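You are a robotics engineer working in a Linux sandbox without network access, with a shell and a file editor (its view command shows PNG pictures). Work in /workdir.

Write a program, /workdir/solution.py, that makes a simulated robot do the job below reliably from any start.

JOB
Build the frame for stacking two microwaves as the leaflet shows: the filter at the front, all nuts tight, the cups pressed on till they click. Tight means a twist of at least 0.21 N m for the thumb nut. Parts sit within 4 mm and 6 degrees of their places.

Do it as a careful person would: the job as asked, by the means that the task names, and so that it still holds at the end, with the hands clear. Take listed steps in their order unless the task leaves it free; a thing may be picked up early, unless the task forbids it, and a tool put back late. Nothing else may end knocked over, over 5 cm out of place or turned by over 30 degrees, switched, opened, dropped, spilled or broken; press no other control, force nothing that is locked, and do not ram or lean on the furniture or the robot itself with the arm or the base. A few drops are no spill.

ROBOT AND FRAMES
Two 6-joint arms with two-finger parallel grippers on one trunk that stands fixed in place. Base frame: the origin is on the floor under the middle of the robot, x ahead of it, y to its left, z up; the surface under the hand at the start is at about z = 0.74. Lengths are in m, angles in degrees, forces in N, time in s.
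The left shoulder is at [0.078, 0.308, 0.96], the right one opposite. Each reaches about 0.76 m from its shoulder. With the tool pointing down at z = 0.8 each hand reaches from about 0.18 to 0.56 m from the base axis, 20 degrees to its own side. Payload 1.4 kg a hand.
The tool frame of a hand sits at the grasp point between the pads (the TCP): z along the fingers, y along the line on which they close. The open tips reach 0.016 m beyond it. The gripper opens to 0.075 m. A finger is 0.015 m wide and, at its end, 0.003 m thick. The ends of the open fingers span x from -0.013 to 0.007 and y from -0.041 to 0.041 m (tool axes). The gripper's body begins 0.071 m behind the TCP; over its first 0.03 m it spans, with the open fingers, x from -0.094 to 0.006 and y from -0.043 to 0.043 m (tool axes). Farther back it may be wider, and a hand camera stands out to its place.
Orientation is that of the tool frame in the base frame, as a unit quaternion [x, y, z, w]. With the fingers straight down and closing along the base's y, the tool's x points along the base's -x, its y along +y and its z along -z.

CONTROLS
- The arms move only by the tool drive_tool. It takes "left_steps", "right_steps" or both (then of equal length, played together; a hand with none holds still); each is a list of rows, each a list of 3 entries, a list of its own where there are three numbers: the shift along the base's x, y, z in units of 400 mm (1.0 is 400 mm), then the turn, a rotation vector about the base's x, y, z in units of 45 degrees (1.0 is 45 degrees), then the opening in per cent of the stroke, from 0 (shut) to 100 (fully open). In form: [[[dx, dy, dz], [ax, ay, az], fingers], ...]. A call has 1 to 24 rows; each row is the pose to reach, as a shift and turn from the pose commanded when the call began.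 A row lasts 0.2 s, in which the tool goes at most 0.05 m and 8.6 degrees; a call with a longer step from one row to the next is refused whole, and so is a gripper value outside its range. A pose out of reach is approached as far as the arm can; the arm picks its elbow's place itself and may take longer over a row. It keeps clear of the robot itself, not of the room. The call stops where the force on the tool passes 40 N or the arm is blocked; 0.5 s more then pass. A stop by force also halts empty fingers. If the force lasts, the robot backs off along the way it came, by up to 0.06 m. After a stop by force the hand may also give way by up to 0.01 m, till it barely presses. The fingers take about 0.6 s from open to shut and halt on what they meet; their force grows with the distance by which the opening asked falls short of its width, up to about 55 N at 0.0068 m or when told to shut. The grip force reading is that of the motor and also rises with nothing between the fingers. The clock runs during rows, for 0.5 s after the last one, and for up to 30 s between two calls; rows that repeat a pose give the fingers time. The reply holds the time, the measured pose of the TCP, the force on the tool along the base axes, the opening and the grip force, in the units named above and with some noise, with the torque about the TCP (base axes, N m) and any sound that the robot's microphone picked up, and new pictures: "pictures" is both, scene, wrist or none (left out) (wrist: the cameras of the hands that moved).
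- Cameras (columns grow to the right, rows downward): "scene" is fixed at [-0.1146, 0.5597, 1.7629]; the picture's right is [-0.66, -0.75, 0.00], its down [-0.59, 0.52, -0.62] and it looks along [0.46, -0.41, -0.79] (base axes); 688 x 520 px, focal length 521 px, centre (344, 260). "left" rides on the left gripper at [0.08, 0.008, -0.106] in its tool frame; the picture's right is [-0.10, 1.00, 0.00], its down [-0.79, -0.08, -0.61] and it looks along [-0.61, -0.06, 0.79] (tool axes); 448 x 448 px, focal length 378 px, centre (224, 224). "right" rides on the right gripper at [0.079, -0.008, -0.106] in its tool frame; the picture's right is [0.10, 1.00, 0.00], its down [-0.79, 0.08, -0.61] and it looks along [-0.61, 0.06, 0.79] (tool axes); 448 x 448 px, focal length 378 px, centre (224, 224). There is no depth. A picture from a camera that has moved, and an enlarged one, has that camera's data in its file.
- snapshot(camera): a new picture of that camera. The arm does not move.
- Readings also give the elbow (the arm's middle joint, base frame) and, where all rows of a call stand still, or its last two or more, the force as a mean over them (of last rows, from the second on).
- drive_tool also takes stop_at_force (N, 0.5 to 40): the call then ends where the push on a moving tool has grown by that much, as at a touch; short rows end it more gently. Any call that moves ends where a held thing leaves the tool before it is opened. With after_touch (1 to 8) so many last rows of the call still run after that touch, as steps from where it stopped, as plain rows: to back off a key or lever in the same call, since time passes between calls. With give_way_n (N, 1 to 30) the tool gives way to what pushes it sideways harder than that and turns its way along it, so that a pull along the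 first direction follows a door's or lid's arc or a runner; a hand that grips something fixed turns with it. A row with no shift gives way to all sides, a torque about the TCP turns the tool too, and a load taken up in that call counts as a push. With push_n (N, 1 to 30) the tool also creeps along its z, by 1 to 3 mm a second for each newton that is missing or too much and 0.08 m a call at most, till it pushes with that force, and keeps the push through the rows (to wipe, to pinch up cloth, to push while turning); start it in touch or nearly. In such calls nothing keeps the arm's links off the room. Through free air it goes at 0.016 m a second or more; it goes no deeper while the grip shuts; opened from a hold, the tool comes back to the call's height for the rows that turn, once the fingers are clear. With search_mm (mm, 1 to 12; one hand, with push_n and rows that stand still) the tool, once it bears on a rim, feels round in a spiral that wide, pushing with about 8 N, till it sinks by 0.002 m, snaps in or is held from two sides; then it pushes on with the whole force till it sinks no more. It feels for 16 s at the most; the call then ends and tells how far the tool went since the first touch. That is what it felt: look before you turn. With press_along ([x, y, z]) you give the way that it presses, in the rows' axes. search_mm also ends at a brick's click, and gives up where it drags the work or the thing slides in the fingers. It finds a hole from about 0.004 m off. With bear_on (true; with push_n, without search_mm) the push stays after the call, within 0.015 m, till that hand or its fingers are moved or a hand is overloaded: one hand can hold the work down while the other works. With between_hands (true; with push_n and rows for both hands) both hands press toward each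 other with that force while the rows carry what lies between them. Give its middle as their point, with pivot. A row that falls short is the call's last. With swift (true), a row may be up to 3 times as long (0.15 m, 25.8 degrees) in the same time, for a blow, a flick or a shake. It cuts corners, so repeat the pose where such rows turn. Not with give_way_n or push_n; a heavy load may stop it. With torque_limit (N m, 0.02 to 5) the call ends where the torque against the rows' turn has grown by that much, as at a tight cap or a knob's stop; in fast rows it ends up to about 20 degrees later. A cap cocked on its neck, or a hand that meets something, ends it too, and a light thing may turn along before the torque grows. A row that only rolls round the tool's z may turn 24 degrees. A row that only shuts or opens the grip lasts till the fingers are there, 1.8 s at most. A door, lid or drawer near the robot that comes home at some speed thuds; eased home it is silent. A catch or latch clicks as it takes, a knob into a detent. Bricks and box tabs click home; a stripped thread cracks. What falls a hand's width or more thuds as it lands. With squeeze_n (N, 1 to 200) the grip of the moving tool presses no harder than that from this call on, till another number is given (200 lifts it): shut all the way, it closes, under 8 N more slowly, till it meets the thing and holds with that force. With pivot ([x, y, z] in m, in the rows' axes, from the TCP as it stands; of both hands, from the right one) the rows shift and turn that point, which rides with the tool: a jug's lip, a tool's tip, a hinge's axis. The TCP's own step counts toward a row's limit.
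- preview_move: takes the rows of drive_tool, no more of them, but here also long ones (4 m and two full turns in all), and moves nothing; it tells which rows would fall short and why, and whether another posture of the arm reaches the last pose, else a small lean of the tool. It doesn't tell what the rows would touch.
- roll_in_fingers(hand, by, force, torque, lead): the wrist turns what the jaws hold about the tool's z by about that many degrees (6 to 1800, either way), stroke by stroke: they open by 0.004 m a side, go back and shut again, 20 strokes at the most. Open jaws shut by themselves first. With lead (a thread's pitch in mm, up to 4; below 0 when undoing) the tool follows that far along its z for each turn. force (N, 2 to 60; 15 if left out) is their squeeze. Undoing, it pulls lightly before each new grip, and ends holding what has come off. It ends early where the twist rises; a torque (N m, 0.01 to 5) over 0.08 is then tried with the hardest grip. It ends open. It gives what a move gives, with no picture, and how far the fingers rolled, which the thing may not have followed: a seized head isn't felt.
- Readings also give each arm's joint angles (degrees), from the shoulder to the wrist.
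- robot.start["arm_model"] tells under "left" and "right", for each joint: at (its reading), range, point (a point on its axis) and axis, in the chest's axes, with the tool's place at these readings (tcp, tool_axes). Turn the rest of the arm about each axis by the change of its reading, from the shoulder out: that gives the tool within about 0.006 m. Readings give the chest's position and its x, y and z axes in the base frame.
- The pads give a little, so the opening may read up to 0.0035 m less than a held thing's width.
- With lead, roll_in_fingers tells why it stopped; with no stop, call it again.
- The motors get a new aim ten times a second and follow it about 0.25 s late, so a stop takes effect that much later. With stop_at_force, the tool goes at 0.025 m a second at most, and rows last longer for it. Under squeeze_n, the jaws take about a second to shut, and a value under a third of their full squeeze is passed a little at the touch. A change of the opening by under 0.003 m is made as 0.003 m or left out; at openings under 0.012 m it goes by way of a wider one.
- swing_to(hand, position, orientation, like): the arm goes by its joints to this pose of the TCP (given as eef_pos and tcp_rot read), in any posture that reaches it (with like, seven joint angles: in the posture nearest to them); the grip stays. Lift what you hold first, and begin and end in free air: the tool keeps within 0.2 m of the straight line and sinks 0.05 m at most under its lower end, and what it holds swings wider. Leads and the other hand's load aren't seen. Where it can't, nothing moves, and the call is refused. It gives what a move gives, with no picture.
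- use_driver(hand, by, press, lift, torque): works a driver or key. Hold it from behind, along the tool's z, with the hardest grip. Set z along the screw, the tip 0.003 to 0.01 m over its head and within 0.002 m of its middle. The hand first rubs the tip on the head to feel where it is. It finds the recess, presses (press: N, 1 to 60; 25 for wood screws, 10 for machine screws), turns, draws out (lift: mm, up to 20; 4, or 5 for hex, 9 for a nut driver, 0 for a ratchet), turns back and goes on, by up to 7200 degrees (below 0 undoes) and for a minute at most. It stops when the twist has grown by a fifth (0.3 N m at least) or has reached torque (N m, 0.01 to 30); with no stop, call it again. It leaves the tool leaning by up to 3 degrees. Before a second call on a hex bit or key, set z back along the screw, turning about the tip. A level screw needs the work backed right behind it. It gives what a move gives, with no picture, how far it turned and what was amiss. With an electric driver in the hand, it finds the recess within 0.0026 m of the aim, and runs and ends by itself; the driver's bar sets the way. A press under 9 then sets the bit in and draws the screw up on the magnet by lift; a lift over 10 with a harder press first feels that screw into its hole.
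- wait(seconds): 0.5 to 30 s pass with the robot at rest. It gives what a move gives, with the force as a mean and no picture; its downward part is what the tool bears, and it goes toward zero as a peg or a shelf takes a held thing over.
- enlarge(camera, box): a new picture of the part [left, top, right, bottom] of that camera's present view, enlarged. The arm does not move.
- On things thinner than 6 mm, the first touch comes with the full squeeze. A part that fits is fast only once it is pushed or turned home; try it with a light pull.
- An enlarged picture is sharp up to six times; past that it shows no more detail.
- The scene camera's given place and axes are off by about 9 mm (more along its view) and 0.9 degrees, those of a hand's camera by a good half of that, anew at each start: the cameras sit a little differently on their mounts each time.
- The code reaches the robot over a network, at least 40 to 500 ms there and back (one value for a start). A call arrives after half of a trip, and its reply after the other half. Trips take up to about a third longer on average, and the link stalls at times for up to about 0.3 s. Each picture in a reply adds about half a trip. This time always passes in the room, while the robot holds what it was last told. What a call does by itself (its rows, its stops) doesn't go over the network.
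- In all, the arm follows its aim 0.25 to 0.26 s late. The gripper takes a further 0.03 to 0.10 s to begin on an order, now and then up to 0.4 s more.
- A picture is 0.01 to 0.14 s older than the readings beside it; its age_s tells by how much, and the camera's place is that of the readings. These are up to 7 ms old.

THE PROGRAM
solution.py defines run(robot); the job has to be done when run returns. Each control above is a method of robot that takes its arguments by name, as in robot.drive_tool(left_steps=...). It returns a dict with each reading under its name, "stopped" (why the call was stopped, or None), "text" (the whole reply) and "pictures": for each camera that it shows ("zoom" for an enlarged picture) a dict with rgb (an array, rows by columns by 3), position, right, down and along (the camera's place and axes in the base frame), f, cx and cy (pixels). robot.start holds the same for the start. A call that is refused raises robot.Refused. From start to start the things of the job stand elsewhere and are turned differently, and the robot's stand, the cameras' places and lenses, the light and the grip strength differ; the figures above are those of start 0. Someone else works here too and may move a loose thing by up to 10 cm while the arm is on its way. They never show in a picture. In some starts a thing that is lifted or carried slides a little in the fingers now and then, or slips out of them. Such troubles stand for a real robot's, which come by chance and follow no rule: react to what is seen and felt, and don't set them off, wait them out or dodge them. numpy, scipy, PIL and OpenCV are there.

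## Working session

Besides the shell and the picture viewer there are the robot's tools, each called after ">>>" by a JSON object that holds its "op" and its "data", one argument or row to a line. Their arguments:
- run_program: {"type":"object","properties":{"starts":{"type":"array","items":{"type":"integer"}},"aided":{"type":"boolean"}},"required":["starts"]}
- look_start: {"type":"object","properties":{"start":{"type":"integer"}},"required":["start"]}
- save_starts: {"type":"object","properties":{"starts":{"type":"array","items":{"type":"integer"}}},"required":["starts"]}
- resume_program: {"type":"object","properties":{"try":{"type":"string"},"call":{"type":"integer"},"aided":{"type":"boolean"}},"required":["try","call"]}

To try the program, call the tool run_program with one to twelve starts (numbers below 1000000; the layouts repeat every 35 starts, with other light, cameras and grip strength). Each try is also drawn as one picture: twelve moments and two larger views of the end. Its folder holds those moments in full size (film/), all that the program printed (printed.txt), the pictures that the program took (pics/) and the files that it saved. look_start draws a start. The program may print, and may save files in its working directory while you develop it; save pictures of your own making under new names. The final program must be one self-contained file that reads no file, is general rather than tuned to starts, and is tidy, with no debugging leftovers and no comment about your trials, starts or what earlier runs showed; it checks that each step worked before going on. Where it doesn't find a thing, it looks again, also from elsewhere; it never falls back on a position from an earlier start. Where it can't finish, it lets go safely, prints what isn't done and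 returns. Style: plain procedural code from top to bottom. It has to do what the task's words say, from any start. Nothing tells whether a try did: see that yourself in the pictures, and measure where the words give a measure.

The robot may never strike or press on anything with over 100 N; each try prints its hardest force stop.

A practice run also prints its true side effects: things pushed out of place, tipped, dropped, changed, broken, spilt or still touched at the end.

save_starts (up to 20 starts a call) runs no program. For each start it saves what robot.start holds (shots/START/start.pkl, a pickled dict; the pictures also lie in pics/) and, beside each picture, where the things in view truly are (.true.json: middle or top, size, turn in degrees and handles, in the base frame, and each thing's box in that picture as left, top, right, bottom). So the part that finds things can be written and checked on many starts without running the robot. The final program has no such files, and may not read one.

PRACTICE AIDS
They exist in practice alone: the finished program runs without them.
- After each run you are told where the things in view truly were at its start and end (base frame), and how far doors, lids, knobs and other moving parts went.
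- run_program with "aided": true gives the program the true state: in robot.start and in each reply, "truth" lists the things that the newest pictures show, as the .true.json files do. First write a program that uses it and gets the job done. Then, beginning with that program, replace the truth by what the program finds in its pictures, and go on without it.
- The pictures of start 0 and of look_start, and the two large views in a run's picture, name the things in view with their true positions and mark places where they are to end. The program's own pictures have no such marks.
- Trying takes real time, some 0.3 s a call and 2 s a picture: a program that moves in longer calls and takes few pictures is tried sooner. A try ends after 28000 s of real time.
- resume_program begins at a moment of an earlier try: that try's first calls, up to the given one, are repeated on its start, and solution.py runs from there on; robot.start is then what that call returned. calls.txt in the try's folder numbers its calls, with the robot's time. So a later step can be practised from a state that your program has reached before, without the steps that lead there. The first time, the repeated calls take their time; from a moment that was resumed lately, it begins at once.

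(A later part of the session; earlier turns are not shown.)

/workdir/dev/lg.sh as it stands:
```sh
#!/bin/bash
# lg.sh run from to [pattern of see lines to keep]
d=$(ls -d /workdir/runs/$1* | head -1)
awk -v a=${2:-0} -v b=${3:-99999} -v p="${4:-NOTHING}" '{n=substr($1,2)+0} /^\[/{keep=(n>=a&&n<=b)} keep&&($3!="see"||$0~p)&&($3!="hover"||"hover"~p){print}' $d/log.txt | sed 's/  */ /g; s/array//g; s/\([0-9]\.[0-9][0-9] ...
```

>>> {"op": "run_program", "data": {
  "starts": [47,49,20,21,22,23,24,25,26,27,28,29],
  "aided": true
}}

```text
start 47: the program ran to its end; ended at 2182 s after 1037 calls; force stops 2, the hardest at 40 N; side effects: none; picture: runs/053_start47/film.png
truly, at the start (base frame, m): stacking plate middle [0.49, 0.092, 0.781], turned -88.0 degrees; air filter middle [0.267, 0.011, 0.772], turned -92.0 degrees; short vent panel middle [0.469, 0.492, 0.772], turned 1.0 degrees; top rail middle [0.478, 0.417, 0.768], turned -89.0 degrees; rear stop middle [0.546, 0.557, 0.772], turned -27.0 degrees; corner pillar middle [0.326, 0.775, 0.765], turned 120.0 degrees; corner pillar middle [0.511, 0.732, 0.765], turned 46.0 degrees; long vent panel middle [0.717, 0.067, 0.772], turned -92.0 degrees; short vent panel middle [0.504, -0.295, 0.772], turned -1.0 degrees; top rail middle [0.514, -0.22, 0.768], turned -91.0 degrees; rear stop middle [0.441, -0.526, 0.764], turned -141.0 degrees; corner pillar middle [0.503, -0.545, 0.765], turned 13.0 degrees; corner pillar middle [0.72, -0.464, 0.765], turned 8.0 degrees; thumb nut middle [0.275, 0.635, 0.755], turned -165.0 degrees; foot cup middle [0.454, 0.628, 0.757], turned -89.0 degrees; thumb nut middle [0.374, 0.64, 0.755], turned 36.0 degrees
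truly, at the end (base frame, m): stacking plate middle [0.49, 0.092, 0.781], turned -88.0 degrees; air filter middle [0.359, 0.086, 0.768], turned -88.0 degrees; top rail middle [0.496, 0.322, 0.802], turned -88.0 degrees; rear stop middle [0.546, 0.557, 0.772], turned -27.0 degrees; corner pillar middle [0.352, 0.317, 0.769], turned 93.0 degrees; corner pillar middle [0.612, 0.327, 0.769], turned 1.0 degrees; long vent panel middle [0.62, 0.097, 0.768], turned -88.0 degrees; short vent panel middle [0.496, -0.138, 0.768], turned 2.0 degrees; top rail middle [0.512, -0.138, 0.802], turned -88.0 degrees; rear stop middle [0.441, -0.526, 0.764], turned -141.0 degrees; corner pillar middle [0.367, -0.143, 0.769], turned 2.0 degrees; corner pillar middle [0.627, -0.134, 0.769], turned 1.0 degrees; thumb nut middle [0.352, 0.318, 0.811], turned 169.0 degrees; foot cup middle [0.303, 0.315, 0.813], turned -96.0 degrees; thumb nut middle [0.612, 0.326, 0.811], turned -18.0 degrees; foot cup middle [0.663, 0.327, 0.813], turned -97.0 degrees
Stopped because a cup does not click. Not fitted: cup, cup, stop, stop.

start 49: the program ran to its end; ended at 2213 s after 925 calls; force stops 0; side effects: none; picture: runs/053_start49/film.png
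truly, at the start (base frame, m): stacking plate middle [0.43, 0.112, 0.781], turned -92.0 degrees; air filter middle [0.205, 0.096, 0.772], turned -89.0 degrees; short vent panel middle [0.438, 0.5, 0.772], turned 0.0 degrees; top rail middle [0.446, 0.425, 0.768], turned -90.0 degrees; rear stop middle [0.686, 0.557, 0.764], turned -38.0 degrees; corner pillar middle [0.245, 0.566, 0.77], turned -141.0 degrees; corner pillar middle [0.4, 0.733, 0.765], turned -144.0 degrees; long vent panel middle [0.638, 0.145, 0.772], turned -94.0 degrees; short vent panel middle [0.395, -0.292, 0.772], turned -7.0 degrees; top rail middle [0.413, -0.219, 0.768], turned -97.0 degrees; rear stop middle [0.487, -0.577, 0.764], turned 104.0 degrees; corner pillar middle [0.487, -0.383, 0.773], turned -150.0 degrees; corner pillar middle [0.391, -0.563, 0.765], turned -97.0 degrees; thumb nut middle [0.302, 0.643, 0.755], turned -95.0 degrees; foot cup middle [0.457, 0.633, 0.757], turned -95.0 degrees; thumb nut middle [0.367, 0.637, 0.755], turned -95.0 degrees
truly, at the end (base frame, m): stacking plate middle [0.43, 0.112, 0.781], turned -92.0 degrees; air filter middle [0.3, 0.116, 0.768], turned -92.0 degrees; top rail middle [0.452, 0.341, 0.802], turned -92.0 degrees; rear stop middle [0.654, 0.335, 0.819], turned -92.0 degrees; corner pillar middle [0.568, 0.338, 0.769], turned 90.0 degrees; corner pillar middle [0.307, 0.346, 0.769], turned -91.0 degrees; long vent panel middle [0.561, 0.109, 0.768], turned -92.0 degrees; top rail middle [0.437, -0.118, 0.802], turned -92.0 degrees; rear stop middle [0.639, -0.124, 0.819], turned 88.0 degrees; corner pillar middle [0.553, -0.122, 0.769], turned -92.0 degrees; thumb nut middle [0.308, 0.347, 0.811], turned -145.0 degrees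; foot cup middle [0.259, 0.347, 0.813], turned -114.0 degrees; thumb nut middle [0.568, 0.338, 0.811], turned 159.0 degrees; foot cup middle [0.618, 0.336, 0.813], turned 109.0 degrees; foot cup middle [0.604, -0.123, 0.813], turned -42.0 degrees; thumb nut middle [0.553, -0.122, 0.811], turned 113.0 degrees
The frame is built.

start 20: the program ran to its end; ended at 996 s after 512 calls; force stops 0; side effects: none; picture: runs/053_start20/film.png
truly, at the start (base frame, m): stacking plate middle [0.496, -0.061, 0.781], turned -87.0 degrees; air filter middle [0.268, -0.06, 0.772], turned -92.0 degrees; short vent panel middle [0.452, 0.354, 0.772], turned 0.0 degrees; top rail middle [0.46, 0.279, 0.768], turned -90.0 degrees; rear stop middle [0.498, 0.563, 0.764], turned -10.0 degrees; corner pillar middle [0.684, 0.405, 0.765], turned -34.0 degrees; corner pillar middle [0.272, 0.595, 0.765], turned -128.0 degrees; long vent panel middle [0.714, 0.069, 0.772], turned -90.0 degrees; short vent panel middle [0.407, -0.454, 0.772], turned -2.0 degrees; top rail middle [0.418, -0.379, 0.768], turned -92.0 degrees; rear stop middle [0.521, -0.686, 0.764], turned -11.0 degrees; corner pillar middle [0.279, -0.521, 0.765], turned -160.0 degrees; corner pillar middle [0.329, -0.713, 0.765], turned 151.0 degrees; thumb nut middle [0.32, 0.495, 0.756], turned -154.0 degrees; foot cup middle [0.486, 0.487, 0.757], turned -89.0 degrees; thumb nut middle [0.379, 0.481, 0.756], turned -121.0 degrees
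truly, at the end (base frame, m): stacking plate middle [0.496, -0.061, 0.781], turned -87.0 degrees; air filter middle [0.268, -0.06, 0.772], turned -92.0 degrees; short vent panel middle [0.452, 0.354, 0.772], turned 0.0 degrees; top rail middle [0.46, 0.279, 0.768], turned -90.0 degrees; rear stop middle [0.498, 0.563, 0.764], turned -10.0 degrees; corner pillar middle [0.616, 0.175, 0.769], turned 3.0 degrees; corner pillar middle [0.356, 0.163, 0.769], turned -87.0 degrees; long vent panel middle [0.714, 0.069, 0.772], turned -90.0 degrees; short vent panel middle [0.407, -0.454, 0.772], turned -2.0 degrees; top rail middle [0.418, -0.379, 0.768], turned -92.0 degrees; rear stop middle [0.522, 0.024, 0.768], turned 93.0 degrees; corner pillar middle [0.637, -0.284, 0.769], turned -87.0 degrees; corner pillar middle [0.378, -0.297, 0.769], turned -177.0 degrees; thumb nut middle [0.32, 0.495, 0.756], turned -154.0 degrees; foot cup middle [0.486, 0.487, 0.757], turned -89.0 degrees; thumb nut middle [0.379, 0.481, 0.756], turned -121.0 degrees
Stopped because a long vent is out of reach. Not fitted: long vent, short vent, short vent, filter, rail, rail, nut, nut, nut, nut, cup, cup, cup, cup, stop, stop.

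start 21: the program ran to its end; ended at 2149 s after 961 calls; force stops 0; side effects: none; picture: runs/053_start21/film.png
truly, at the start (base frame, m): stacking plate middle [0.4, -0.092, 0.781], turned -91.0 degrees; short vent panel middle [0.395, 0.293, 0.772], turned 0.0 degrees; top rail middle [0.404, 0.218, 0.768], turned -90.0 degrees; rear stop middle [0.302, 0.524, 0.764], turned 80.0 degrees; corner pillar middle [0.339, 0.356, 0.773], turned 162.0 degrees; corner pillar middle [0.167, 0.518, 0.765], turned 161.0 degrees; long vent panel middle [0.625, -0.183, 0.772], turned -99.0 degrees; short vent panel middle [0.333, -0.495, 0.772], turned -3.0 degrees; top rail middle [0.345, -0.421, 0.768], turned -93.0 degrees; rear stop middle [0.551, -0.592, 0.764], turned -113.0 degrees; corner pillar middle [0.628, -0.481, 0.765], turned 128.0 degrees; thumb nut middle [0.255, 0.431, 0.755], turned -89.0 degrees; foot cup middle [0.397, 0.424, 0.757], turned -102.0 degrees; thumb nut middle [0.32, 0.432, 0.755], turned -89.0 degrees; foot cup middle [0.411, 0.367, 0.757], turned -89.0 degrees; thumb nut middle [0.182, -0.656, 0.755], turned 8.0 degrees
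truly, at the end (base frame, m): stacking plate middle [0.4, -0.092, 0.781], turned -91.0 degrees; air filter middle [0.27, -0.088, 0.768], turned -91.0 degrees; short vent panel middle [0.404, 0.14, 0.768], turned -1.0 degrees; top rail middle [0.418, 0.137, 0.802], turned -91.0 degrees; rear stop middle [0.62, 0.134, 0.819], turned 89.0 degrees; corner pillar middle [0.274, 0.141, 0.769], turned -179.0 degrees; long vent panel middle [0.529, -0.095, 0.768], turned -91.0 degrees; short vent panel middle [0.393, -0.323, 0.768], turned -1.0 degrees; top rail middle [0.409, -0.322, 0.802], turned -91.0 degrees; rear stop middle [0.612, -0.325, 0.819], turned -91.0 degrees; corner pillar middle [0.265, -0.319, 0.769], turned -1.0 degrees; corner pillar middle [0.525, -0.325, 0.769], turned 179.0 degrees; thumb nut middle [0.274, 0.141, 0.811], turned -123.0 degrees; foot cup middle [0.224, 0.141, 0.813], turned -101.0 degrees; foot cup middle [0.584, 0.134, 0.813], turned -111.0 degrees; thumb nut middle [0.265, -0.319, 0.811], turned 59.0 degrees
The frame is built.

start 22: the program ran to its end; ended at 2268 s after 991 calls; force stops 0; side effects: none; picture: runs/053_start22/film.png
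truly, at the start (base frame, m): stacking plate middle [0.456, -0.037, 0.781], turned -89.0 degrees; air filter middle [0.217, 0.012, 0.772], turned -91.0 degrees; short vent panel middle [0.446, 0.351, 0.772], turned 0.0 degrees; top rail middle [0.454, 0.276, 0.768], turned -90.0 degrees; rear stop middle [0.668, 0.177, 0.764], turned -107.0 degrees; corner pillar middle [0.236, 0.597, 0.765], turned -93.0 degrees; corner pillar middle [0.257, 0.342, 0.765], turned 155.0 degrees; long vent panel middle [0.665, -0.075, 0.772], turned -84.0 degrees; short vent panel middle [0.426, -0.436, 0.772], turned 6.0 degrees; top rail middle [0.427, -0.361, 0.768], turned -84.0 degrees; rear stop middle [0.504, -0.521, 0.772], turned -4.0 degrees; corner pillar middle [0.574, -0.649, 0.765], turned 172.0 degrees; corner pillar middle [0.672, -0.514, 0.765], turned 16.0 degrees; thumb nut middle [0.218, 0.452, 0.747], turned -171.0 degrees; foot cup middle [0.45, 0.495, 0.757], turned -92.0 degrees; thumb nut middle [0.36, 0.495, 0.755], turned -92.0 degrees
truly, at the end (base frame, m): stacking plate middle [0.456, -0.037, 0.781], turned -89.0 degrees; air filter middle [0.325, -0.039, 0.768], turned -89.0 degrees; short vent panel middle [0.452, 0.193, 0.768], turned 1.0 degrees; top rail middle [0.468, 0.193, 0.802], turned -89.0 degrees; rear stop middle [0.67, 0.195, 0.819], turned -89.0 degrees; corner pillar middle [0.323, 0.191, 0.769], turned -89.0 degrees; corner pillar middle [0.583, 0.195, 0.769], turned 92.0 degrees; long vent panel middle [0.587, -0.036, 0.768], turned -89.0 degrees; top rail middle [0.474, -0.267, 0.802], turned -89.0 degrees; rear stop middle [0.676, -0.265, 0.819], turned 91.0 degrees; corner pillar middle [0.329, -0.269, 0.769], turned -89.0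 degrees; corner pillar middle [0.589, -0.265, 0.769], turned 0.0 degrees; thumb nut middle [0.583, 0.195, 0.811], turned 30.0 degrees; foot cup middle [0.274, 0.19, 0.813], turned -98.0 degrees; thumb nut middle [0.323, 0.192, 0.811], turned -120.0 degrees; foot cup middle [0.634, 0.195, 0.813], turned 25.0 degrees
The frame is built.

start 23: the program ran to its end; ended at 2459 s after 928 calls; force stops 0; side effects: none; picture: runs/053_start23/film.png
truly, at the start (base frame, m): stacking plate middle [0.429, -0.112, 0.781], turned -90.0 degrees; air filter middle [0.21, -0.068, 0.772], turned -94.0 degrees; short vent panel middle [0.522, 0.311, 0.772], turned -1.0 degrees; top rail middle [0.529, 0.236, 0.768], turned -91.0 degrees; rear stop middle [0.204, 0.38, 0.764], turned 103.0 degrees; corner pillar middle [0.249, 0.24, 0.765], turned 150.0 degrees; corner pillar middle [0.572, 0.524, 0.765], turned -170.0 degrees; long vent panel middle [0.636, -0.047, 0.772], turned -91.0 degrees; short vent panel middle [0.451, -0.498, 0.772], turned 0.0 degrees; top rail middle [0.46, -0.423, 0.768], turned -90.0 degrees; rear stop middle [0.316, -0.701, 0.764], turned -51.0 degrees; corner pillar middle [0.246, -0.545, 0.771], turned -13.0 degrees; corner pillar middle [0.67, -0.571, 0.765], turned -42.0 degrees; thumb nut middle [0.304, 0.468, 0.756], turned 137.0 degrees; foot cup middle [0.466, 0.452, 0.757], turned -92.0 degrees; thumb nut middle [0.376, 0.453, 0.755], turned -92.0 degrees
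truly, at the end (base frame, m): stacking plate middle [0.429, -0.112, 0.781], turned -90.0 degrees; air filter middle [0.299, -0.113, 0.768], turned -90.0 degrees; short vent panel middle [0.43, 0.117, 0.768], turned 0.0 degrees; top rail middle [0.443, 0.117, 0.802], turned -90.0 degrees; rear stop middle [0.646, 0.117, 0.819], turned -90.0 degrees; corner pillar middle [0.559, 0.117, 0.769], turned -89.0 degrees; corner pillar middle [0.299, 0.117, 0.769], turned 90.0 degrees; long vent panel middle [0.56, -0.113, 0.768], turned -90.0 degrees; short vent panel middle [0.429, -0.343, 0.768], turned 0.0 degrees; top rail middle [0.443, -0.342, 0.802], turned -90.0 degrees; rear stop middle [0.646, -0.342, 0.819], turned -89.0 degrees; corner pillar middle [0.299, -0.342, 0.769], turned 0.0 degrees; corner pillar middle [0.559, -0.343, 0.769], turned -1.0 degrees; thumb nut middle [0.299, 0.117, 0.811], turned 83.0 degrees; foot cup middle [0.25, 0.117, 0.813], turned -90.0 degrees; foot cup middle [0.61, 0.117, 0.813], turned -165.0 degrees
The frame is built.

start 24: the program ran to its end; ended at 479 s after 147 calls; force stops 0; side effects: none; picture: runs/053_start24/film.png
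truly, at the start (base frame, m): stacking plate middle [0.396, -0.049, 0.781], turned -88.0 degrees; short vent panel middle [0.375, 0.348, 0.772], turned -1.0 degrees; top rail middle [0.382, 0.272, 0.768], turned -91.0 degrees; rear stop middle [0.584, 0.365, 0.764], turned -178.0 degrees; corner pillar middle [0.656, 0.422, 0.765], turned -108.0 degrees; corner pillar middle [0.71, 0.231, 0.765], turned 115.0 degrees; long vent panel middle [0.614, -0.083, 0.772], turned -92.0 degrees; short vent panel middle [0.408, -0.458, 0.772], turned -2.0 degrees; top rail middle [0.419, -0.383, 0.768], turned -92.0 degrees; rear stop middle [0.607, -0.545, 0.764], turned 170.0 degrees; corner pillar middle [0.419, -0.707, 0.765], turned -31.0 degrees; corner pillar middle [0.676, -0.432, 0.765], turned 84.0 degrees; thumb nut middle [0.197, 0.502, 0.756], turned 95.0 degrees; foot cup middle [0.352, 0.547, 0.757], turned -70.0 degrees; thumb nut middle [0.269, 0.514, 0.755], turned -70.0 degrees; foot cup middle [0.376, 0.481, 0.757], turned -70.0 degrees
truly, at the end (base frame, m): stacking plate middle [0.396, -0.049, 0.781], turned -88.0 degrees; short vent panel middle [0.375, 0.348, 0.772], turned -1.0 degrees; top rail middle [0.382, 0.272, 0.768], turned -91.0 degrees; rear stop middle [0.584, 0.365, 0.764], turned -178.0 degrees; corner pillar middle [0.656, 0.422, 0.765], turned -108.0 degrees; corner pillar middle [0.71, 0.231, 0.765], turned 115.0 degrees; long vent panel middle [0.614, -0.083, 0.772], turned -92.0 degrees; short vent panel middle [0.408, -0.458, 0.772], turned -2.0 degrees; top rail middle [0.419, -0.383, 0.768], turned -92.0 degrees; rear stop middle [0.607, -0.545, 0.764], turned 170.0 degrees; corner pillar middle [0.419, -0.707, 0.765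], turned -31.0 degrees; corner pillar middle [0.676, -0.432, 0.765], turned 84.0 degrees; thumb nut middle [0.197, 0.502, 0.756], turned 95.0 degrees; foot cup middle [0.352, 0.547, 0.757], turned -70.0 degrees; thumb nut middle [0.269, 0.514, 0.755], turned -70.0 degrees; foot cup middle [0.376, 0.481, 0.757], turned -70.0 degrees
Stopped because a pillar is out of reach. Not fitted: pillar, pillar, pillar, pillar, long vent, short vent, short vent, filter, rail, rail, nut, nut, nut, nut, cup, cup, cup, cup, stop, stop.

start 25: the program ran to its end; ended at 2286 s after 1000 calls; force stops 0; side effects: none; picture: runs/053_start25/film.png
truly, at the start (base frame, m): stacking plate middle [0.4, 0.05, 0.781], turned -89.0 degrees; short vent panel middle [0.322, 0.455, 0.772], turned -2.0 degrees; top rail middle [0.328, 0.38, 0.768], turned -92.0 degrees; rear stop middle [0.161, 0.547, 0.764], turned -76.0 degrees; corner pillar middle [0.621, 0.565, 0.765], turned -113.0 degrees; corner pillar middle [0.319, 0.681, 0.765], turned -49.0 degrees; long vent panel middle [0.605, 0.072, 0.772], turned -86.0 degrees; short vent panel middle [0.384, -0.345, 0.772], turned -2.0 degrees; top rail middle [0.395, -0.27, 0.768], turned -92.0 degrees; rear stop middle [0.191, -0.57, 0.764], turned 67.0 degrees; corner pillar middle [0.319, -0.571, 0.765], turned -158.0 degrees; corner pillar middle [0.734, -0.273, 0.765], turned 174.0 degrees; thumb nut middle [0.264, 0.597, 0.755], turned -11.0 degrees; foot cup middle [0.403, 0.59, 0.757], turned -90.0 degrees; thumb nut middle [0.326, 0.578, 0.756], turned 41.0 degrees; foot cup middle [0.403, 0.52, 0.757], turned -90.0 degrees
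truly, at the end (base frame, m): stacking plate middle [0.4, 0.05, 0.781], turned -89.0 degrees; air filter middle [0.269, 0.046, 0.768], turned -89.0 degrees; short vent panel middle [0.394, 0.28, 0.768], turned 1.0 degrees; top rail middle [0.409, 0.28, 0.802], turned -89.0 degrees; rear stop middle [0.611, 0.286, 0.819], turned -89.0 degrees; corner pillar middle [0.524, 0.283, 0.769], turned -179.0 degrees; corner pillar middle [0.264, 0.277, 0.769], turned 1.0 degrees; long vent panel middle [0.53, 0.054, 0.768], turned -89.0 degrees; short vent panel middle [0.405, -0.181, 0.768], turned 1.0 degrees; top rail middle [0.419, -0.18, 0.802], turned -89.0 degrees; rear stop middle [0.622, -0.176, 0.819], turned 92.0 degrees; corner pillar middle [0.274, -0.183, 0.769], turned -179.0 degrees; corner pillar middle [0.535, -0.177, 0.769], turned -179.0 degrees; thumb nut middle [0.265, 0.277, 0.811], turned -46.0 degrees; foot cup middle [0.215, 0.275, 0.813], turned -44.0 degrees; thumb nut middle [0.525, 0.283, 0.811], turned 14.0 degrees
The frame is built.

start 26: the program ran to its end; ended at 2545 s after 1019 calls; force stops 9, the hardest at 40 N; side effects: none; picture: runs/053_start26/film.png
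truly, at the start (base frame, m): stacking plate middle [0.43, 0.018, 0.781], turned -90.0 degrees; air filter middle [0.207, -0.067, 0.772], turned -93.0 degrees; short vent panel middle [0.409, 0.404, 0.772], turned 1.0 degrees; top rail middle [0.419, 0.33, 0.768], turned -89.0 degrees; rear stop middle [0.755, 0.275, 0.764], turned 68.0 degrees; corner pillar middle [0.406, 0.649, 0.765], turned -46.0 degrees; corner pillar middle [0.621, 0.517, 0.765], turned 40.0 degrees; long vent panel middle [0.625, -0.015, 0.772], turned -90.0 degrees; short vent panel middle [0.505, -0.388, 0.772], turned -9.0 degrees; top rail middle [0.525, -0.315, 0.768], turned -99.0 degrees; rear stop middle [0.371, -0.557, 0.772], turned -80.0 degrees; corner pillar middle [0.322, -0.671, 0.765], turned 43.0 degrees; corner pillar middle [0.33, -0.487, 0.773], turned 143.0 degrees; thumb nut middle [0.236, 0.54, 0.753], turned 106.0 degrees; foot cup middle [0.428, 0.553, 0.757], turned -91.0 degrees; thumb nut middle [0.338, 0.551, 0.755], turned -91.0 degrees
truly, at the end (base frame, m): stacking plate middle [0.43, 0.018, 0.781], turned -90.0 degrees; air filter middle [0.3, 0.015, 0.768], turned -89.0 degrees; top rail middle [0.442, 0.249, 0.802], turned -89.0 degrees; rear stop middle [0.755, 0.275, 0.764], turned 68.0 degrees; corner pillar middle [0.298, 0.246, 0.769], turned 1.0 degrees; long vent panel middle [0.56, 0.02, 0.768], turned -90.0 degrees; short vent panel middle [0.433, -0.213, 0.768], turned 0.0 degrees; top rail middle [0.446, -0.213, 0.802], turned -90.0 degrees; rear stop middle [0.371, -0.557, 0.772], turned -80.0 degrees; corner pillar middle [0.302, -0.214, 0.769], turned 180.0 degrees; corner pillar middle [0.562, -0.211, 0.769], turned -179.0 degrees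; thumb nut middle [0.298, 0.247, 0.811], turned 126.0 degrees; foot cup middle [0.248, 0.247, 0.813], turned -86.0 degrees; foot cup middle [0.608, 0.25, 0.813], turned -113.0 degrees; thumb nut middle [0.302, -0.213, 0.811], turned -4.0 degrees; foot cup middle [0.613, -0.212, 0.813], turned -108.0 degrees
Stopped because the left arm was stopped on its way. Not fitted: stop, stop.

start 27: the program ran to its end; ended at 2250 s after 1011 calls; force stops 0; side effects: none; picture: runs/053_start27/film.png
truly, at the start (base frame, m): stacking plate middle [0.451, 0.005, 0.781], turned -92.0 degrees; air filter middle [0.203, -0.042, 0.772], turned -91.0 degrees; short vent panel middle [0.423, 0.41, 0.772], turned 0.0 degrees; top rail middle [0.432, 0.335, 0.768], turned -90.0 degrees; rear stop middle [0.643, 0.464, 0.764], turned 140.0 degrees; corner pillar middle [0.224, 0.242, 0.765], turned -104.0 degrees; corner pillar middle [0.267, 0.609, 0.765], turned -176.0 degrees; long vent panel middle [0.666, -0.015, 0.772], turned -86.0 degrees; short vent panel middle [0.464, -0.386, 0.772], turned -2.0 degrees; top rail middle [0.475, -0.311, 0.768], turned -92.0 degrees; rear stop middle [0.542, -0.546, 0.764], turned 50.0 degrees; corner pillar middle [0.41, -0.62, 0.765], turned 179.0 degrees; corner pillar middle [0.619, -0.466, 0.765], turned -84.0 degrees; thumb nut middle [0.202, 0.564, 0.747], turned 89.0 degrees; foot cup middle [0.453, 0.54, 0.757], turned -90.0 degrees; thumb nut middle [0.363, 0.537, 0.755], turned -90.0 degrees
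truly, at the end (base frame, m): stacking plate middle [0.451, 0.005, 0.781], turned -92.0 degrees; air filter middle [0.321, 0.008, 0.768], turned -92.0 degrees; short vent panel middle [0.457, 0.236, 0.768], turned -2.0 degrees; top rail middle [0.472, 0.234, 0.802], turned -92.0 degrees; rear stop middle [0.675, 0.228, 0.819], turned 88.0 degrees; corner pillar middle [0.587, 0.232, 0.769], turned -92.0 degrees; corner pillar middle [0.328, 0.239, 0.769], turned 179.0 degrees; long vent panel middle [0.58, 0.0, 0.768], turned -92.0 degrees; short vent panel middle [0.443, -0.226, 0.768], turned -2.0 degrees; top rail middle [0.458, -0.226, 0.802], turned -92.0 degrees; rear stop middle [0.66, -0.232, 0.819], turned 88.0 degrees; corner pillar middle [0.314, -0.221, 0.769], turned 178.0 degrees; corner pillar middle [0.573, -0.229, 0.769], turned -92.0 degrees; thumb nut middle [0.328, 0.239, 0.811], turned -179.0 degrees; foot cup middle [0.279, 0.24, 0.813], turned -95.0 degrees; thumb nut middle [0.588, 0.231, 0.811], turned -7.0 degrees
The frame is built.

start 28: the program ran to its end; ended at 2274 s after 1096 calls; force stops 0; side effects: none; picture: runs/053_start28/film.png
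truly, at the start (base frame, m): stacking plate middle [0.431, 0.048, 0.781], turned -87.0 degrees; air filter middle [0.213, 0.096, 0.772], turned -95.0 degrees; short vent panel middle [0.422, 0.447, 0.772], turned -4.0 degrees; top rail middle [0.425, 0.371, 0.768], turned -94.0 degrees; rear stop middle [0.222, 0.515, 0.764], turned 101.0 degrees; corner pillar middle [0.325, 0.708, 0.765], turned 116.0 degrees; corner pillar middle [0.615, 0.555, 0.765], turned -116.0 degrees; long vent panel middle [0.688, 0.13, 0.772], turned -88.0 degrees; short vent panel middle [0.44, -0.349, 0.772], turned 2.0 degrees; top rail middle [0.446, -0.274, 0.768], turned -88.0 degrees; rear stop middle [0.233, -0.52, 0.764], turned -84.0 degrees; corner pillar middle [0.394, -0.571, 0.765], turned 165.0 degrees; corner pillar middle [0.764, -0.336, 0.765], turned 129.0 degrees; thumb nut middle [0.244, 0.606, 0.747], turned -75.0 degrees; foot cup middle [0.44, 0.584, 0.757], turned 24.0 degrees; thumb nut middle [0.377, 0.574, 0.755], turned 24.0 degrees
truly, at the end (base frame, m): stacking plate middle [0.431, 0.048, 0.781], turned -87.0 degrees; air filter middle [0.302, 0.04, 0.768], turned -87.0 degrees; top rail middle [0.434, 0.278, 0.802], turned -87.0 degrees; rear stop middle [0.636, 0.288, 0.819], turned 93.0 degrees; corner pillar middle [0.29, 0.271, 0.769], turned -175.0 degrees; corner pillar middle [0.55, 0.284, 0.769], turned -177.0 degrees; long vent panel middle [0.562, 0.052, 0.768], turned -87.0 degrees; short vent panel middle [0.442, -0.183, 0.768], turned 3.0 degrees; top rail middle [0.457, -0.182, 0.802], turned -87.0 degrees; rear stop middle [0.66, -0.172, 0.819], turned -87.0 degrees; corner pillar middle [0.572, -0.176, 0.769], turned -177.0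 degrees; corner pillar middle [0.313, -0.189, 0.769], turned -177.0 degrees; thumb nut middle [0.29, 0.271, 0.811], turned -102.0 degrees; foot cup middle [0.24, 0.267, 0.813], turned 31.0 degrees; thumb nut middle [0.55, 0.284, 0.811], turned -68.0 degrees; foot cup middle [0.6, 0.287, 0.813], turned -101.0 degrees
The frame is built.

start 29: the program ran to its end; ended at 2962 s after 1180 calls; force stops 9, the hardest at 40 N; side effects: none; picture: runs/053_start29/film.png
truly, at the start (base frame, m): stacking plate middle [0.443, 0.104, 0.781], turned -89.0 degrees; air filter middle [0.235, 0.095, 0.772], turned -94.0 degrees; short vent panel middle [0.438, 0.5, 0.772], turned 0.0 degrees; top rail middle [0.446, 0.425, 0.768], turned -90.0 degrees; rear stop middle [0.726, 0.431, 0.764], turned -166.0 degrees; corner pillar middle [0.235, 0.542, 0.765], turned 125.0 degrees; corner pillar middle [0.404, 0.76, 0.765], turned 3.0 degrees; long vent panel middle [0.65, 0.168, 0.772], turned -85.0 degrees; short vent panel middle [0.483, -0.303, 0.772], turned 5.0 degrees; top rail middle [0.485, -0.227, 0.768], turned -85.0 degrees; rear stop middle [0.24, -0.34, 0.764], turned 34.0 degrees; corner pillar middle [0.27, -0.516, 0.765], turned -36.0 degrees; corner pillar middle [0.436, -0.574, 0.765], turned -170.0 degrees; thumb nut middle [0.35, 0.638, 0.755], turned -92.0 degrees; foot cup middle [0.505, 0.636, 0.757], turned -92.0 degrees; thumb nut middle [0.415, 0.636, 0.755], turned -92.0 degrees
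truly, at the end (base frame, m): stacking plate middle [0.443, 0.104, 0.781], turned -89.0 degrees; air filter middle [0.313, 0.104, 0.768], turned -89.0 degrees; short vent panel middle [0.44, 0.334, 0.768], turned 1.0 degrees; top rail middle [0.454, 0.333, 0.802], turned -89.0 degrees; rear stop middle [0.657, 0.336, 0.819], turned -89.0 degrees; corner pillar middle [0.57, 0.336, 0.769], turned 92.0 degrees; corner pillar middle [0.31, 0.333, 0.769], turned 1.0 degrees; long vent panel middle [0.573, 0.107, 0.768], turned -89.0 degrees; top rail middle [0.461, -0.126, 0.802], turned -89.0 degrees; rear stop middle [0.664, -0.123, 0.819], turned 91.0 degrees; corner pillar middle [0.316, -0.128, 0.769], turned 0.0 degrees; corner pillar middle [0.577, -0.124, 0.769], turned -89.0 degrees; thumb nut middle [0.31, 0.332, 0.811], turned -132.0 degrees; foot cup middle [0.261, 0.331, 0.813], turned -86.0 degrees; thumb nut middle [0.57, 0.336, 0.811], turned -120.0 degrees; foot cup middle [0.621, 0.336, 0.813], turned -114.0 degrees
The frame is built.
```

```bash
cd /workdir; grep "SETBACK" runs/053_start*/log.txt | sed 's/runs.053_start//; s/.log.txt:/ /; s/SETBACK//' | awk '{k=$1; $1=""; $3=""; a[k]=a[k] ";" $0} END{for(k in a) print k, a[k]}' | cut -c1-900; bash dev/lg.sh 053_start24 60 150 | cut -c1-200 | head -40
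```

```text
20 ; [269  a long vent is out of reach; [291  a long vent is out of reach; [313  a long vent is out of reach; [335  a long vent is out of reach; [357  a long vent is out of reach; [379  a long vent is out of reach; [401  a long vent is out of reach; [423  a long vent is out of reach; [445  a long vent is out of reach; [467  a long vent is out of reach; [489  a long vent is out of reach; [511  a long vent is out of reach
21 ; [655  a nut slipped out of the fingers; [909  a stop does not go in
24 ; [78  a pillar is out of reach; [84  a pillar is out of reach; [90  a pillar is out of reach; [96  a pillar is out of reach; [104  a pillar is out of reach; [110  a pillar is out of reach; [116  a pillar is out of reach; [122  a pillar is out of reach; [128  a pillar is out of reach; [134  a pillar is out of reach; [140  a pillar is out of reach; [146  a pillar is out of reach
25 ; [121  a pillar is not where it was; [184  a long vent slipped out of the fingers; [400  a filter does not go in
26 ; [78  a stop is out of reach; [154  a pillar is not where it was; [257  a stop is out of reach; [384  a stop is out of reach; [436  a stop is out of reach; [474  a stop is out of reach; [871  a cup slipped out of the fingers; [951  a stop is out of reach; [959  a stop is not where it was; [966  a stop is not where it was; [974  a stop is out of reach; [979  the left arm was stopped on its way; [981  the left arm was stopped on its way; [985  the left arm was stopped on its way; [992  a stop is out of reach; [996  a stop is not where it was; [1003  the left arm was stopped on its way; [1008  a stop is not where it was; [1015  the left arm was stopped on its way
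27 ; [87  the pillar in the hand cannot be made out; [89  the pillar in the hand cannot be made out; [91  the pillar in the hand cannot be made out; [565  a nut slipped out of the fingers
28 ; [167  the pillar in the hand cannot be made out; [184  a pillar does not sit in its place; [273  a long vent does not go in; [1079  a stop does not go in
29 ; [139  a pillar is not where it was; [660  the hand is stopped at a nut; [728  the hand is stopped at a nut; [734  the hand is stopped at a nut; [761  the hand is stopped at a nut; [770  the hand is stopped at a nut; [797  the hand is stopped at a nut; [803  the hand is stopped at a nut; [813  the hand is stopped at a nut; [823  the hand is stopped at a nut; [1093  a stop is not held properly
47 ; [623  the hand is stopped at a nut; [673  the hand is stopped at a nut; [920  a cup does not click; [930  a cup does not click; [940  a cup does not click; [951  a cup does not click; [962  a cup does not click; [973  a cup does not click; [984  a cup does not click; [994  a cup does not click; [1005  a cup does not click; [1015  a cup does not click; [1025  a cup does not click; [1035  a cup does not click
[73 140s] long rail 0.78 [0.37 0.27 0.76]
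[73 140s] long short vent 0.41 [0.37 0.34 0.77]
[73 140s] long rail 0.80 [ 0.40 -0.38 0.76]
[73 140s] long short vent 0.37 [ 0.40 -0.45 0.77]
[73 140s] long long vent 0.35 [ 0.61 -0.08 0.77]
[73 140s] long filter 0.43 [ 0.16 -0.21 0.77]
[73 140s] PARTS [4, 2, 4, 2] cup 1 [415, -518, 757] T1; cup 2 [416, -588, 757] T1; cup 3 [358, 550, 754] T1; cup 4 [381, 484, 754] T0; filter 1 [169, 
[74 146s] CHECKPOINT 1 pillar real 213
[74 146s] grasp stop 2 2 2.3 ('left', 'steep 23', 35, 'lean 0', ([ 5., 0., 20.]), ([ -4., 66., 50., 63., 114., 88.]))
[74 146s] grasp stop 1 2 9.3 ('right', 'steep 46', 37, 'lean 0', ([ 9., -0., 21.]), ([-16., 67., 54., 27., 125., 44.]))
[74 146s] grasp pillar 4 8 inf None
[74 146s] grasp pillar 4 360 inf None
[76 161s] grasp pillar 4 8 inf None
[76 161s] grasp pillar 4 360 inf None
[78 171s] grasp pillar 4 8 inf None
[78 171s] grasp pillar 4 360 inf None
[78 171s] SETBACK a pillar is out of reach
[80 181s] grasp pillar 4 8 inf None
[80 181s] grasp pillar 4 360 inf None
[82 190s] grasp pillar 4 8 inf None
[82 190s] grasp pillar 4 360 inf None
[84 198s] grasp pillar 4 8 inf None
[84 198s] grasp pillar 4 360 inf None
[84 198s] SETBACK a pillar is out of reach
[86 207s] grasp pillar 4 8 inf None
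[86 207s] grasp pillar 4 360 inf None
[88 215s] grasp pillar 4 8 inf None
[88 215s] grasp pillar 4 360 inf None
[90 224s] grasp pillar 4 8 inf None
[90 224s] grasp pillar 4 360 inf None
[90 224s] SETBACK a pillar is out of reach
[92 232s] grasp pillar 4 8 inf None
[92 232s] grasp pillar 4 360 inf None
[94 241s] grasp pillar 4 8 inf None
[94 241s] grasp pillar 4 360 inf None
[96 250s] grasp pillar 4 8 inf None
[96 250s] grasp pillar 4 360 inf None
[96 250s] SETBACK a pillar is out of reach
[100 261s] grasp pillar 4 8 inf None
[100 261s] grasp pillar 4 360 inf None
```

```bash
cd /workdir; bash dev/lg.sh 053_start20 170 300 | cut -c1-200 | head -50; sed -n '/^def arm_joints/,/^def /p' src/10_geometry.py; grep -n "USABLE_LOW\|^LOW\|^HIGH" src/10_geometry.py src/30_filter.py | head
```

```text
[170 329s] lifted [ -5.12 -0.26 -18.89] [ 0.52 -1.60 -4.59] [-0.1 -0.1 -2.1]
[173 333s] FOLLOW left 150.0 0.82 n 50 sur 2.5 (-1.19 3.14 -2.69 | 0.79 -0.04 -0.34)
[175 336s] FOLLOW left 150.0 1.00 n 13 sur 0.8 (0.69 1.02 -0.57 | 0.06 0.05 0.16)
[175 336s] at [[-1.4, -0.6, 19.0]] [ 0.5 -0.2 -0.1]
[180 348s] at [[-1.3, 0.8, 4.6]] [-2.2 0.7 2. ]
[181 350s] at [[-1.2, 0.7, 4.2]] [-6.5 0.8 4.7]
[182 355s] at [[-2.1, 0.8, 4.4]] [ 1.9 -0.8 0. ]
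[183 357s] at [[-2.2, 0.8, 3.8]] [-0.4 -0.1 1.3]
[185 364s] at [[-1.3, 1.5, 4.0]] [-2.1 -0.9 4.4]
[186 369s] at [[-1.2, 1.1, 4.1]] [-2.9 0.8 5.5]
[187 374s] at [[-1.2, 0.7, 4.3]] [-3.2 -0.3 7.7]
[191 379s] SEATED? pillar 4 True [[-0.7, -0.2, 2.4]] 0.76
[192 381s] CHECKPOINT 2 pillar real 587
[192 381s] grasp pillar 3 8 0.4 ('left', 'steep 1', 40, 'lean 0', ([ 0., 0., 11.]), ([-48., 36., 108., 36., 91., -86.]))
[194 388s] grasp pillar 3 8 0.2 ('left', 'steep 1', 40, 'lean 0', ([ 0., 0., 11.]), ([-47., 36., 108., 37., 91., -85.]))
[198 395s] closed pillar 3 39.8 of 40.0 26.4 (-0.30 -2.51 2.10 | 0.33 -0.05 0.21)
[199 398s] lifted [-2.65 -3.17 -6.89] [-0.82 -4.51 -2.57 ] [-1.3 0.4 -1.2]
[204 407s] at [[-0.2, 0.8, 17.9]] [0.3 0.3 0.8]
[207 414s] at [[-0.2, 0.6, 1.3]] [-1.1 -0.4 1. ]
[212 420s] SEATED? pillar 3 True [[0.8, 0.2, 0.9]] 0.38
[213 422s] CHECKPOINT 3 pillar real 664
[213 422s] grasp pillar 1 8 1.6 ('right', 'steep 31', 40, 'lean 0', ([ 0., 0., 15.]), ([-42., 15., 147., -10., 100., 26.]))
[216 429s] grasp pillar 1 8 1.5 ('right', 'steep 30', 40, 'lean 0', ([ 0., 0., 15.]), ([-39., 16., 144., -5., 106., 27.]))
[220 437s] closed pillar 1 39.8 of 40.0 27.2 (-1.93 1.12 2.05 | -0.08 -0.21 0.04)
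[221 439s] lifted [-4.07 3.59 -6.79] [ 0.76 -1.47 -1.03] [ 0.5 -0.4 -1.9]
[226 448s] at [[-1.1, 0.2, 17.6]] [-0.3 -0.4 -0.4]
[231 459s] at [[1.2, -2.0, 8.4]] [-1.2 0.1 3.5]
[232 465s] at [[-0.6, 0.4, 1.3]] [ 6. 1.1 -0.2]
[237 472s] SEATED? pillar 1 True [[-0.5, -0.7, 1.2]] 0.23
[238 473s] CHECKPOINT 4 pillar real 755
[238 473s] grasp pillar 2 8 0.5 ('right', 'steep 7', 40, 'lean 0', ([ 0., -0., 11.]), ([-55., 63., 56., 55., 87., -27.]))
[240 479s] grasp pillar 2 8 0.3 ('right', 'steep 8', 40, 'lean 0', ([ 0., -0., 11.]), ([-55., 63., 57., 54., 87., -27.]))
[244 486s] closed pillar 2 39.8 of 40.0 26.5 (-0.01 1.39 0.55 | -0.09 -0.04 -0.07)
[245 488s] lifted [-2.01 -1.26 -1.46] [ 1.71 1.95 -3.15] [-2. 2.5 -0.2]
[250 497s] at [[-1.1, 0.1, 16.9]] [1.1 0.2 0.2]
[254 507s] at [[0.4, -0.6, 2.4]] [-0.6 0.3 0.4]
[259 513s] SEATED? pillar 2 True [[0.5, -0.7, 0.4]] 0.22
[260 515s] CHECKPOINT 5 long vent real 830
[265 526s] grasp long vent 1 22 inf None
[267 529s] FOLLOW left 150.0 0.95 n 19 sur 1.5 (0.56 1.50 -0.41 | 0.05 0.10 0.37)
[267 529s] grasp long vent 1 22 inf None
[269 532s] grasp long vent 1 22 inf None
[269 532s] SETBACK a long vent is out of reach
[282 556s] long long vent 0.76 [0.71 0.06 0.77]
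[287 569s] grasp long vent 1 22 inf None
[289 572s] grasp long vent 1 22 inf None
[291 575s] grasp long vent 1 22 inf None
[291 575s] SETBACK a long vent is out of reach
def arm_joints(hand, tool):
    """The joint angles for a tool pose, or None out of reach."""
    s = SIDE[hand]
    wrist = tool[:3, 3] - 0.044 * tool[:3, 0] - 0.1663 * tool[:3, 2] - [0.06, 0.3 * s, 0.96]
    swing = math.atan2(wrist[1], wrist[0]) / DEG
    local = turn(2, -swing) @ tool
    pitch = math.atan2(local[0, 2], -local[2, 2])
    side = math.asin(min(1.0, max(-1.0, local[1, 2]))) / DEG
    out = math.hypot(wrist[0], wrist[1]) - 0.02 - 0.074 * math.sin(pitch)
    up = wrist[2] + 0.074 * math.cos(pitch)
    upper, fore = 0.264, math.hypot(0.245, 0.06)
    cosine = (out ** 2 + up ** 2 - upper ** 2 - fore ** 2) / (2 * upper * fore)
    if abs(cosine) > 1:
        return None
    bend = math.acos(cosine)
    shoulder = math.atan2(out, up) - math.atan2(fore * math.sin(bend), upper + fore * cosine)
    elbow = bend + math.atan2(0.06, 0.245)
    rest = turn(0, -side) @ turn(1, pitch / DEG) @ local @ DOWN
    return np.array([-s * swing, shoulder / DEG, elbow / DEG, 180 - (pitch + shoulder + elbow) / DEG,
                     90 + s * side, s * math.atan2(rest[1, 0], rest[0, 0]) / DEG])


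def weight_torques(hand, q, load=None):
src/10_geometry.py:102:LOW = np.array([-148.0, -88, 19, -88, 2, -118])
src/10_geometry.py:103:HIGH = np.array([173.0, 118, 175, 88, 178, 118])
src/10_geometry.py:104:USABLE_LOW = LOW + (0, 0, 16, 0, 0, 0)  # the elbow does not really straighten as far as it reads
```

```bash
cd /workdir; grep PARTS runs/053_start24/log.txt runs/053_start20/log.txt runs/053_start26/log.txt | cut -c1-900; cat dev/t53.py; grep -n "def restore" -A14 dev/lib.py; sed -n '/^def true_frames/,/^def /p;/^def joint_errors/,/^def /p' src/30_filter.py; grep -n "TOOL_BALLS\|LINK_BALLS\|FINGER_BALLS" -A3 src/20_shapes.py | head -30
```

```text
runs/053_start24/log.txt:[73 140s] PARTS [4, 2, 4, 2] cup 1 [415, -518, 757] T1; cup 2 [416, -588, 757] T1; cup 3 [358, 550, 754] T1; cup 4 [381, 484, 754] T0; filter 1 [169, -217, 772] T0; long vent 1 [613, -82, 774] T0; nut 1 [241, -587, 752] T1; nut 2 [202, 507, 753] T6; pillar 1 [418, -707, 765] T0; pillar 2 [676, -430, 764] T0; pillar 3 [662, 423, 763] T0; pillar 4 [715, 231, 764] T0; plate [396, -49, 740] T0; rail 1 [372, 274, 763] T0; rail 2 [405, -383, 764] T0; short vent 1 [378, 347, 771] T0; short vent 2 [409, -457, 771] T0; stop 1 [608, -545, 763] T2; stop 2 [590, 366, 762] T1
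runs/053_start20/log.txt:[73 133s] PARTS [5, 3, 4, 1] cup 1 [504, -522, 756] T1; cup 2 [504, -592, 756] T1; cup 3 [491, 487, 756] T1; cup 4 [492, 416, 756] T1; filter 1 [270, -61, 772] T0; long vent 1 [716, 68, 770] T0; nut 1 [374, -594, 756] T0; nut 2 [383, 480, 753] T2; nut 3 [324, 496, 754] T2; pillar 1 [283, -522, 764] T7; pillar 2 [329, -715, 766] T1; pillar 3 [274, 595, 767] T1; pillar 4 [712, 406, 758] T11; pillar 5 [684, 404, 767] T0; plate [498, -62, 740] T0; rail 1 [450, 279, 764] T0; rail 2 [406, -380, 763] T0; short vent 1 [456, 351, 772] T0; short vent 2 [408, -455, 772] T0; stop 1 [522, -689, 764] T1
runs/053_start26/log.txt:[73 144s] PARTS [4, 4, 4, 2] cup 1 [454, -472, 755] T1; cup 2 [454, -543, 755] T1; cup 3 [433, 556, 755] T1; cup 4 [432, 486, 756] T1; filter 1 [208, -66, 771] T0; long vent 1 [626, -15, 772] T0; nut 1 [208, -543, 745] T1; nut 2 [308, -556, 754] T3; nut 3 [240, 545, 750] T47; nut 4 [342, 555, 753] T1; pillar 1 [322, -672, 762] T0; pillar 2 [331, -487, 770] T0; pillar 3 [411, 653, 763] T1; pillar 4 [627, 519, 765] T0; plate [431, 19, 740] T0; rail 1 [410, 332, 764] T0; rail 2 [511, -313, 765] T0; short vent 1 [413, 407, 772] T0; short vent 2 [506, -387, 770] T0; stop 1 [380, -560, 763] T15; stop 2 [759, 276, 763] T2
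import sys, time
exec(open('/workdir/dev/lib.py').read())
seen = set()
for f in sorted(_g.glob('/workdir/runs/0[345]*/ck/*%s.pkl' % sys.argv[1]), reverse=True):
    run = f.split('/')[3]; lay = int(run.split('start')[1]) % 35; tag = f.split('_', 3)[-1]
    if (lay, tag) in seen: continue
    seen.add((lay, tag))
    try: restore(pickle.load(open(f, 'rb'))['state'])
    except Exception as e: print(run, e); continue
    n = int(os.path.basename(f).split('_')[-2 - sys.argv[1].count('_')]); kind, place = STEPS[n - 1]
    name = nearest(kind, (where('plate') @ place)[:3, 3])
    print(run, n, name, name and (where(name)[:3, 3] / MM).round(), end=' ')
    if name: choose_grasp(name, hands_for(place), goal_choices(name, place))
def joint_errors(hand, q):
    return error_terms(hand, q) @ ARM[hand]['terms']


def true_joints(hand):
def true_frames(hand, q):
    return BODY[hand + ' base']['pose'] @ arm_frames(hand, q)


def locate(name):
151:FINGER_BALLS = finger_balls()
152:TOOL_BALLS = np.vstack([filling(corners, 26) for corners in TOOL_BLOCKS]) + (0, 0, 0, 0.004)
153:LINK_BALLS = {link: filling(corners, 80) for link, corners in LINK_BLOCKS.items()}
154-TOOL_SOLIDS = [hull_planes(corners) for corners in TOOL_BLOCKS]
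155-LINK_SOLIDS = {link: hull_planes(corners) for link, corners in LINK_BLOCKS.items()}
156-ROBOT_SOLIDS = [hull_planes(corners) for corners in ROBOT_BLOCKS]
```

```bash
cd /workdir; bash dev/lg.sh 053_start47 895 952 | cut -c1-170 | head -50; bash dev/lg.sh 053_start26 940 1016 | cut -c1-200 | grep -v FOLLOW | head -60
```

```text
[899 1949s] at [[-2.8, -1.0, 15.8]] [-0.9 -0.2 1.6]
[904 1962s] at [[1.0, -1.2, 5.0]] [-1.3 1. 0.8]
[905 1967s] at [[-0.9, -0.5, 0.2]] [4.5 1.8 0.4]
[910 1975s] SEATED? cup 2 True [[1.5, -0.3, 0.1]] 3.16
[917 1990s] press 5 [ 4.3 -1.4 2.5] [0.8 0.3 4.8]
[918 1993s] REPLY drive_tool stopped in row 6 (right hand): the arm was blocked (hand on something outside); the commanded pose is now the measured on
[918 1993s] press 10 [9.5 0.4 6.5] [3.2 0.5 0.1]
[920 1996s] SETBACK a cup does not click
[927 2006s] press 5 [2.4 1.7 2.6] [ 1.4 -0.3 5.6]
[928 2008s] REPLY drive_tool stopped in row 6 (right hand): the arm was blocked (hand on something outside); the commanded pose is now the measured on
[928 2008s] press 10 [6.8 2.2 6. ] [4.3 0.8 0.7]
[930 2011s] SETBACK a cup does not click
[937 2021s] press 5 [ 3.3 -0.7 2.8] [1.5 0.8 4.7]
[938 2023s] REPLY drive_tool stopped in row 6 (right hand): the arm was blocked (hand on something outside); the commanded pose is now the measured on
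[938 2023s] press 10 [8.4 1.1 6.2] [ 4. 1.3 -0.6]
[940 2026s] SETBACK a cup does not click
[948 2039s] press 5 [1.8 3. 2.9] [3.5 0.3 3.4]
[949 2041s] REPLY drive_tool stopped in row 5 (right hand): the arm was blocked (hand on something outside); the commanded pose is now the measured on
[949 2041s] press 10 [6.6 4.3 7. ] [3.3 0.6 0.5]
[951 2044s] SETBACK a cup does not click
[940 2148s] REPLY drive_tool None ['heard: snap']
[940 2148s] press 21 [-1.8 0.5 -1.8] [-1. 0.9 9.6]
[943 2152s] SEATED? cup 2 True [[0.6, -0.3, 0.2]] 1.44
[944 2155s] CHECKPOINT 19 stop real 5179
[947 2163s] grasp stop 2 2 inf None
[947 2163s] grasp stop 2 216 inf None
[949 2178s] grasp stop 2 2 inf None
[949 2178s] grasp stop 2 216 inf None
[951 2193s] grasp stop 2 2 inf None
[951 2193s] grasp stop 2 216 inf None
[951 2193s] SETBACK a stop is out of reach
[955 2210s] grasp stop 2 2 inf None
[955 2210s] grasp stop 2 216 inf None
[957 2226s] grasp stop 2 2 inf None
[957 2226s] grasp stop 2 216 inf None
[959 2240s] SETBACK a stop is not where it was
[961 2246s] REPLY drive_tool stopped in row 5 (left hand): the force on the tool passed its limit at 40 N (the readings are from after the stop); the 
[964 2249s] grasp stop 2 2 inf None
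[964 2249s] grasp stop 2 216 inf None
[966 2264s] SETBACK a stop is not where it was
[970 2274s] grasp stop 2 2 inf None
[970 2274s] grasp stop 2 216 inf None
[972 2289s] grasp stop 2 2 inf None
[972 2289s] grasp stop 2 216 inf None
[974 2303s] grasp stop 2 2 inf None
[974 2303s] grasp stop 2 216 inf None
[974 2303s] SETBACK a stop is out of reach
[976 2317s] grasp stop 2 2 inf None
[976 2317s] grasp stop 2 216 inf None
[978 2332s] grasp stop 2 2 inf None
[978 2332s] grasp stop 2 216 inf None
[979 2345s] REPLY drive_tool stopped in row 4 (left hand): the force on the tool passed its limit at 40 N (the readings are from after the stop); the 
[979 2345s] SETBACK the left arm was stopped on its way
[979 2345s] grasp stop 2 2 inf None
[979 2345s] grasp stop 2 216 inf None
[981 2358s] REPLY drive_tool stopped in row 3 (left hand): the force on the tool passed its limit at 40 N (the readings are from after the stop); the 
[981 2358s] SETBACK the left arm was stopped on its way
[981 2358s] grasp stop 2 2 inf None
[981 2358s] grasp stop 2 216 inf None
[984 2372s] grasp stop 2 2 inf None
[984 2372s] grasp stop 2 216 inf None
[985 2386s] REPLY drive_tool stopped in row 5 (left hand): the force on the tool passed its limit at 40 N (the readings are from after the stop); the 
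[985 2386s] SETBACK the left arm was stopped on its way
[987 2389s] REPLY drive_tool stopped in row 6 (left hand): the force on the tool passed its limit at 40 N (the readings are from after the stop); the 
[987 2389s] grasp stop 2 2 inf None
[987 2389s] grasp stop 2 216 inf None
[990 2403s] grasp stop 2 2 inf None
[990 2403s] grasp stop 2 216 inf None
[992 2418s] grasp stop 2 2 inf None
[992 2418s] grasp stop 2 216 inf None
[992 2418s] SETBACK a stop is out of reach
[994 2432s] grasp stop 2 2 inf None
[994 2432s] grasp stop 2 216 inf None
[996 2446s] SETBACK a stop is not where it was
[1000 2456s] grasp stop 2 2 inf None
[1000 2456s] grasp stop 2 216 inf None
[1002 2471s] grasp stop 2 2 inf None
[1002 2471s] grasp stop 2 216 inf None
[1003 2483s] REPLY drive_tool stopped in row 2 (left hand): the force on the tool passed its limit at 40 N (the readings are from after the stop); the
[1003 2483s] SETBACK the left arm was stopped on its way
```

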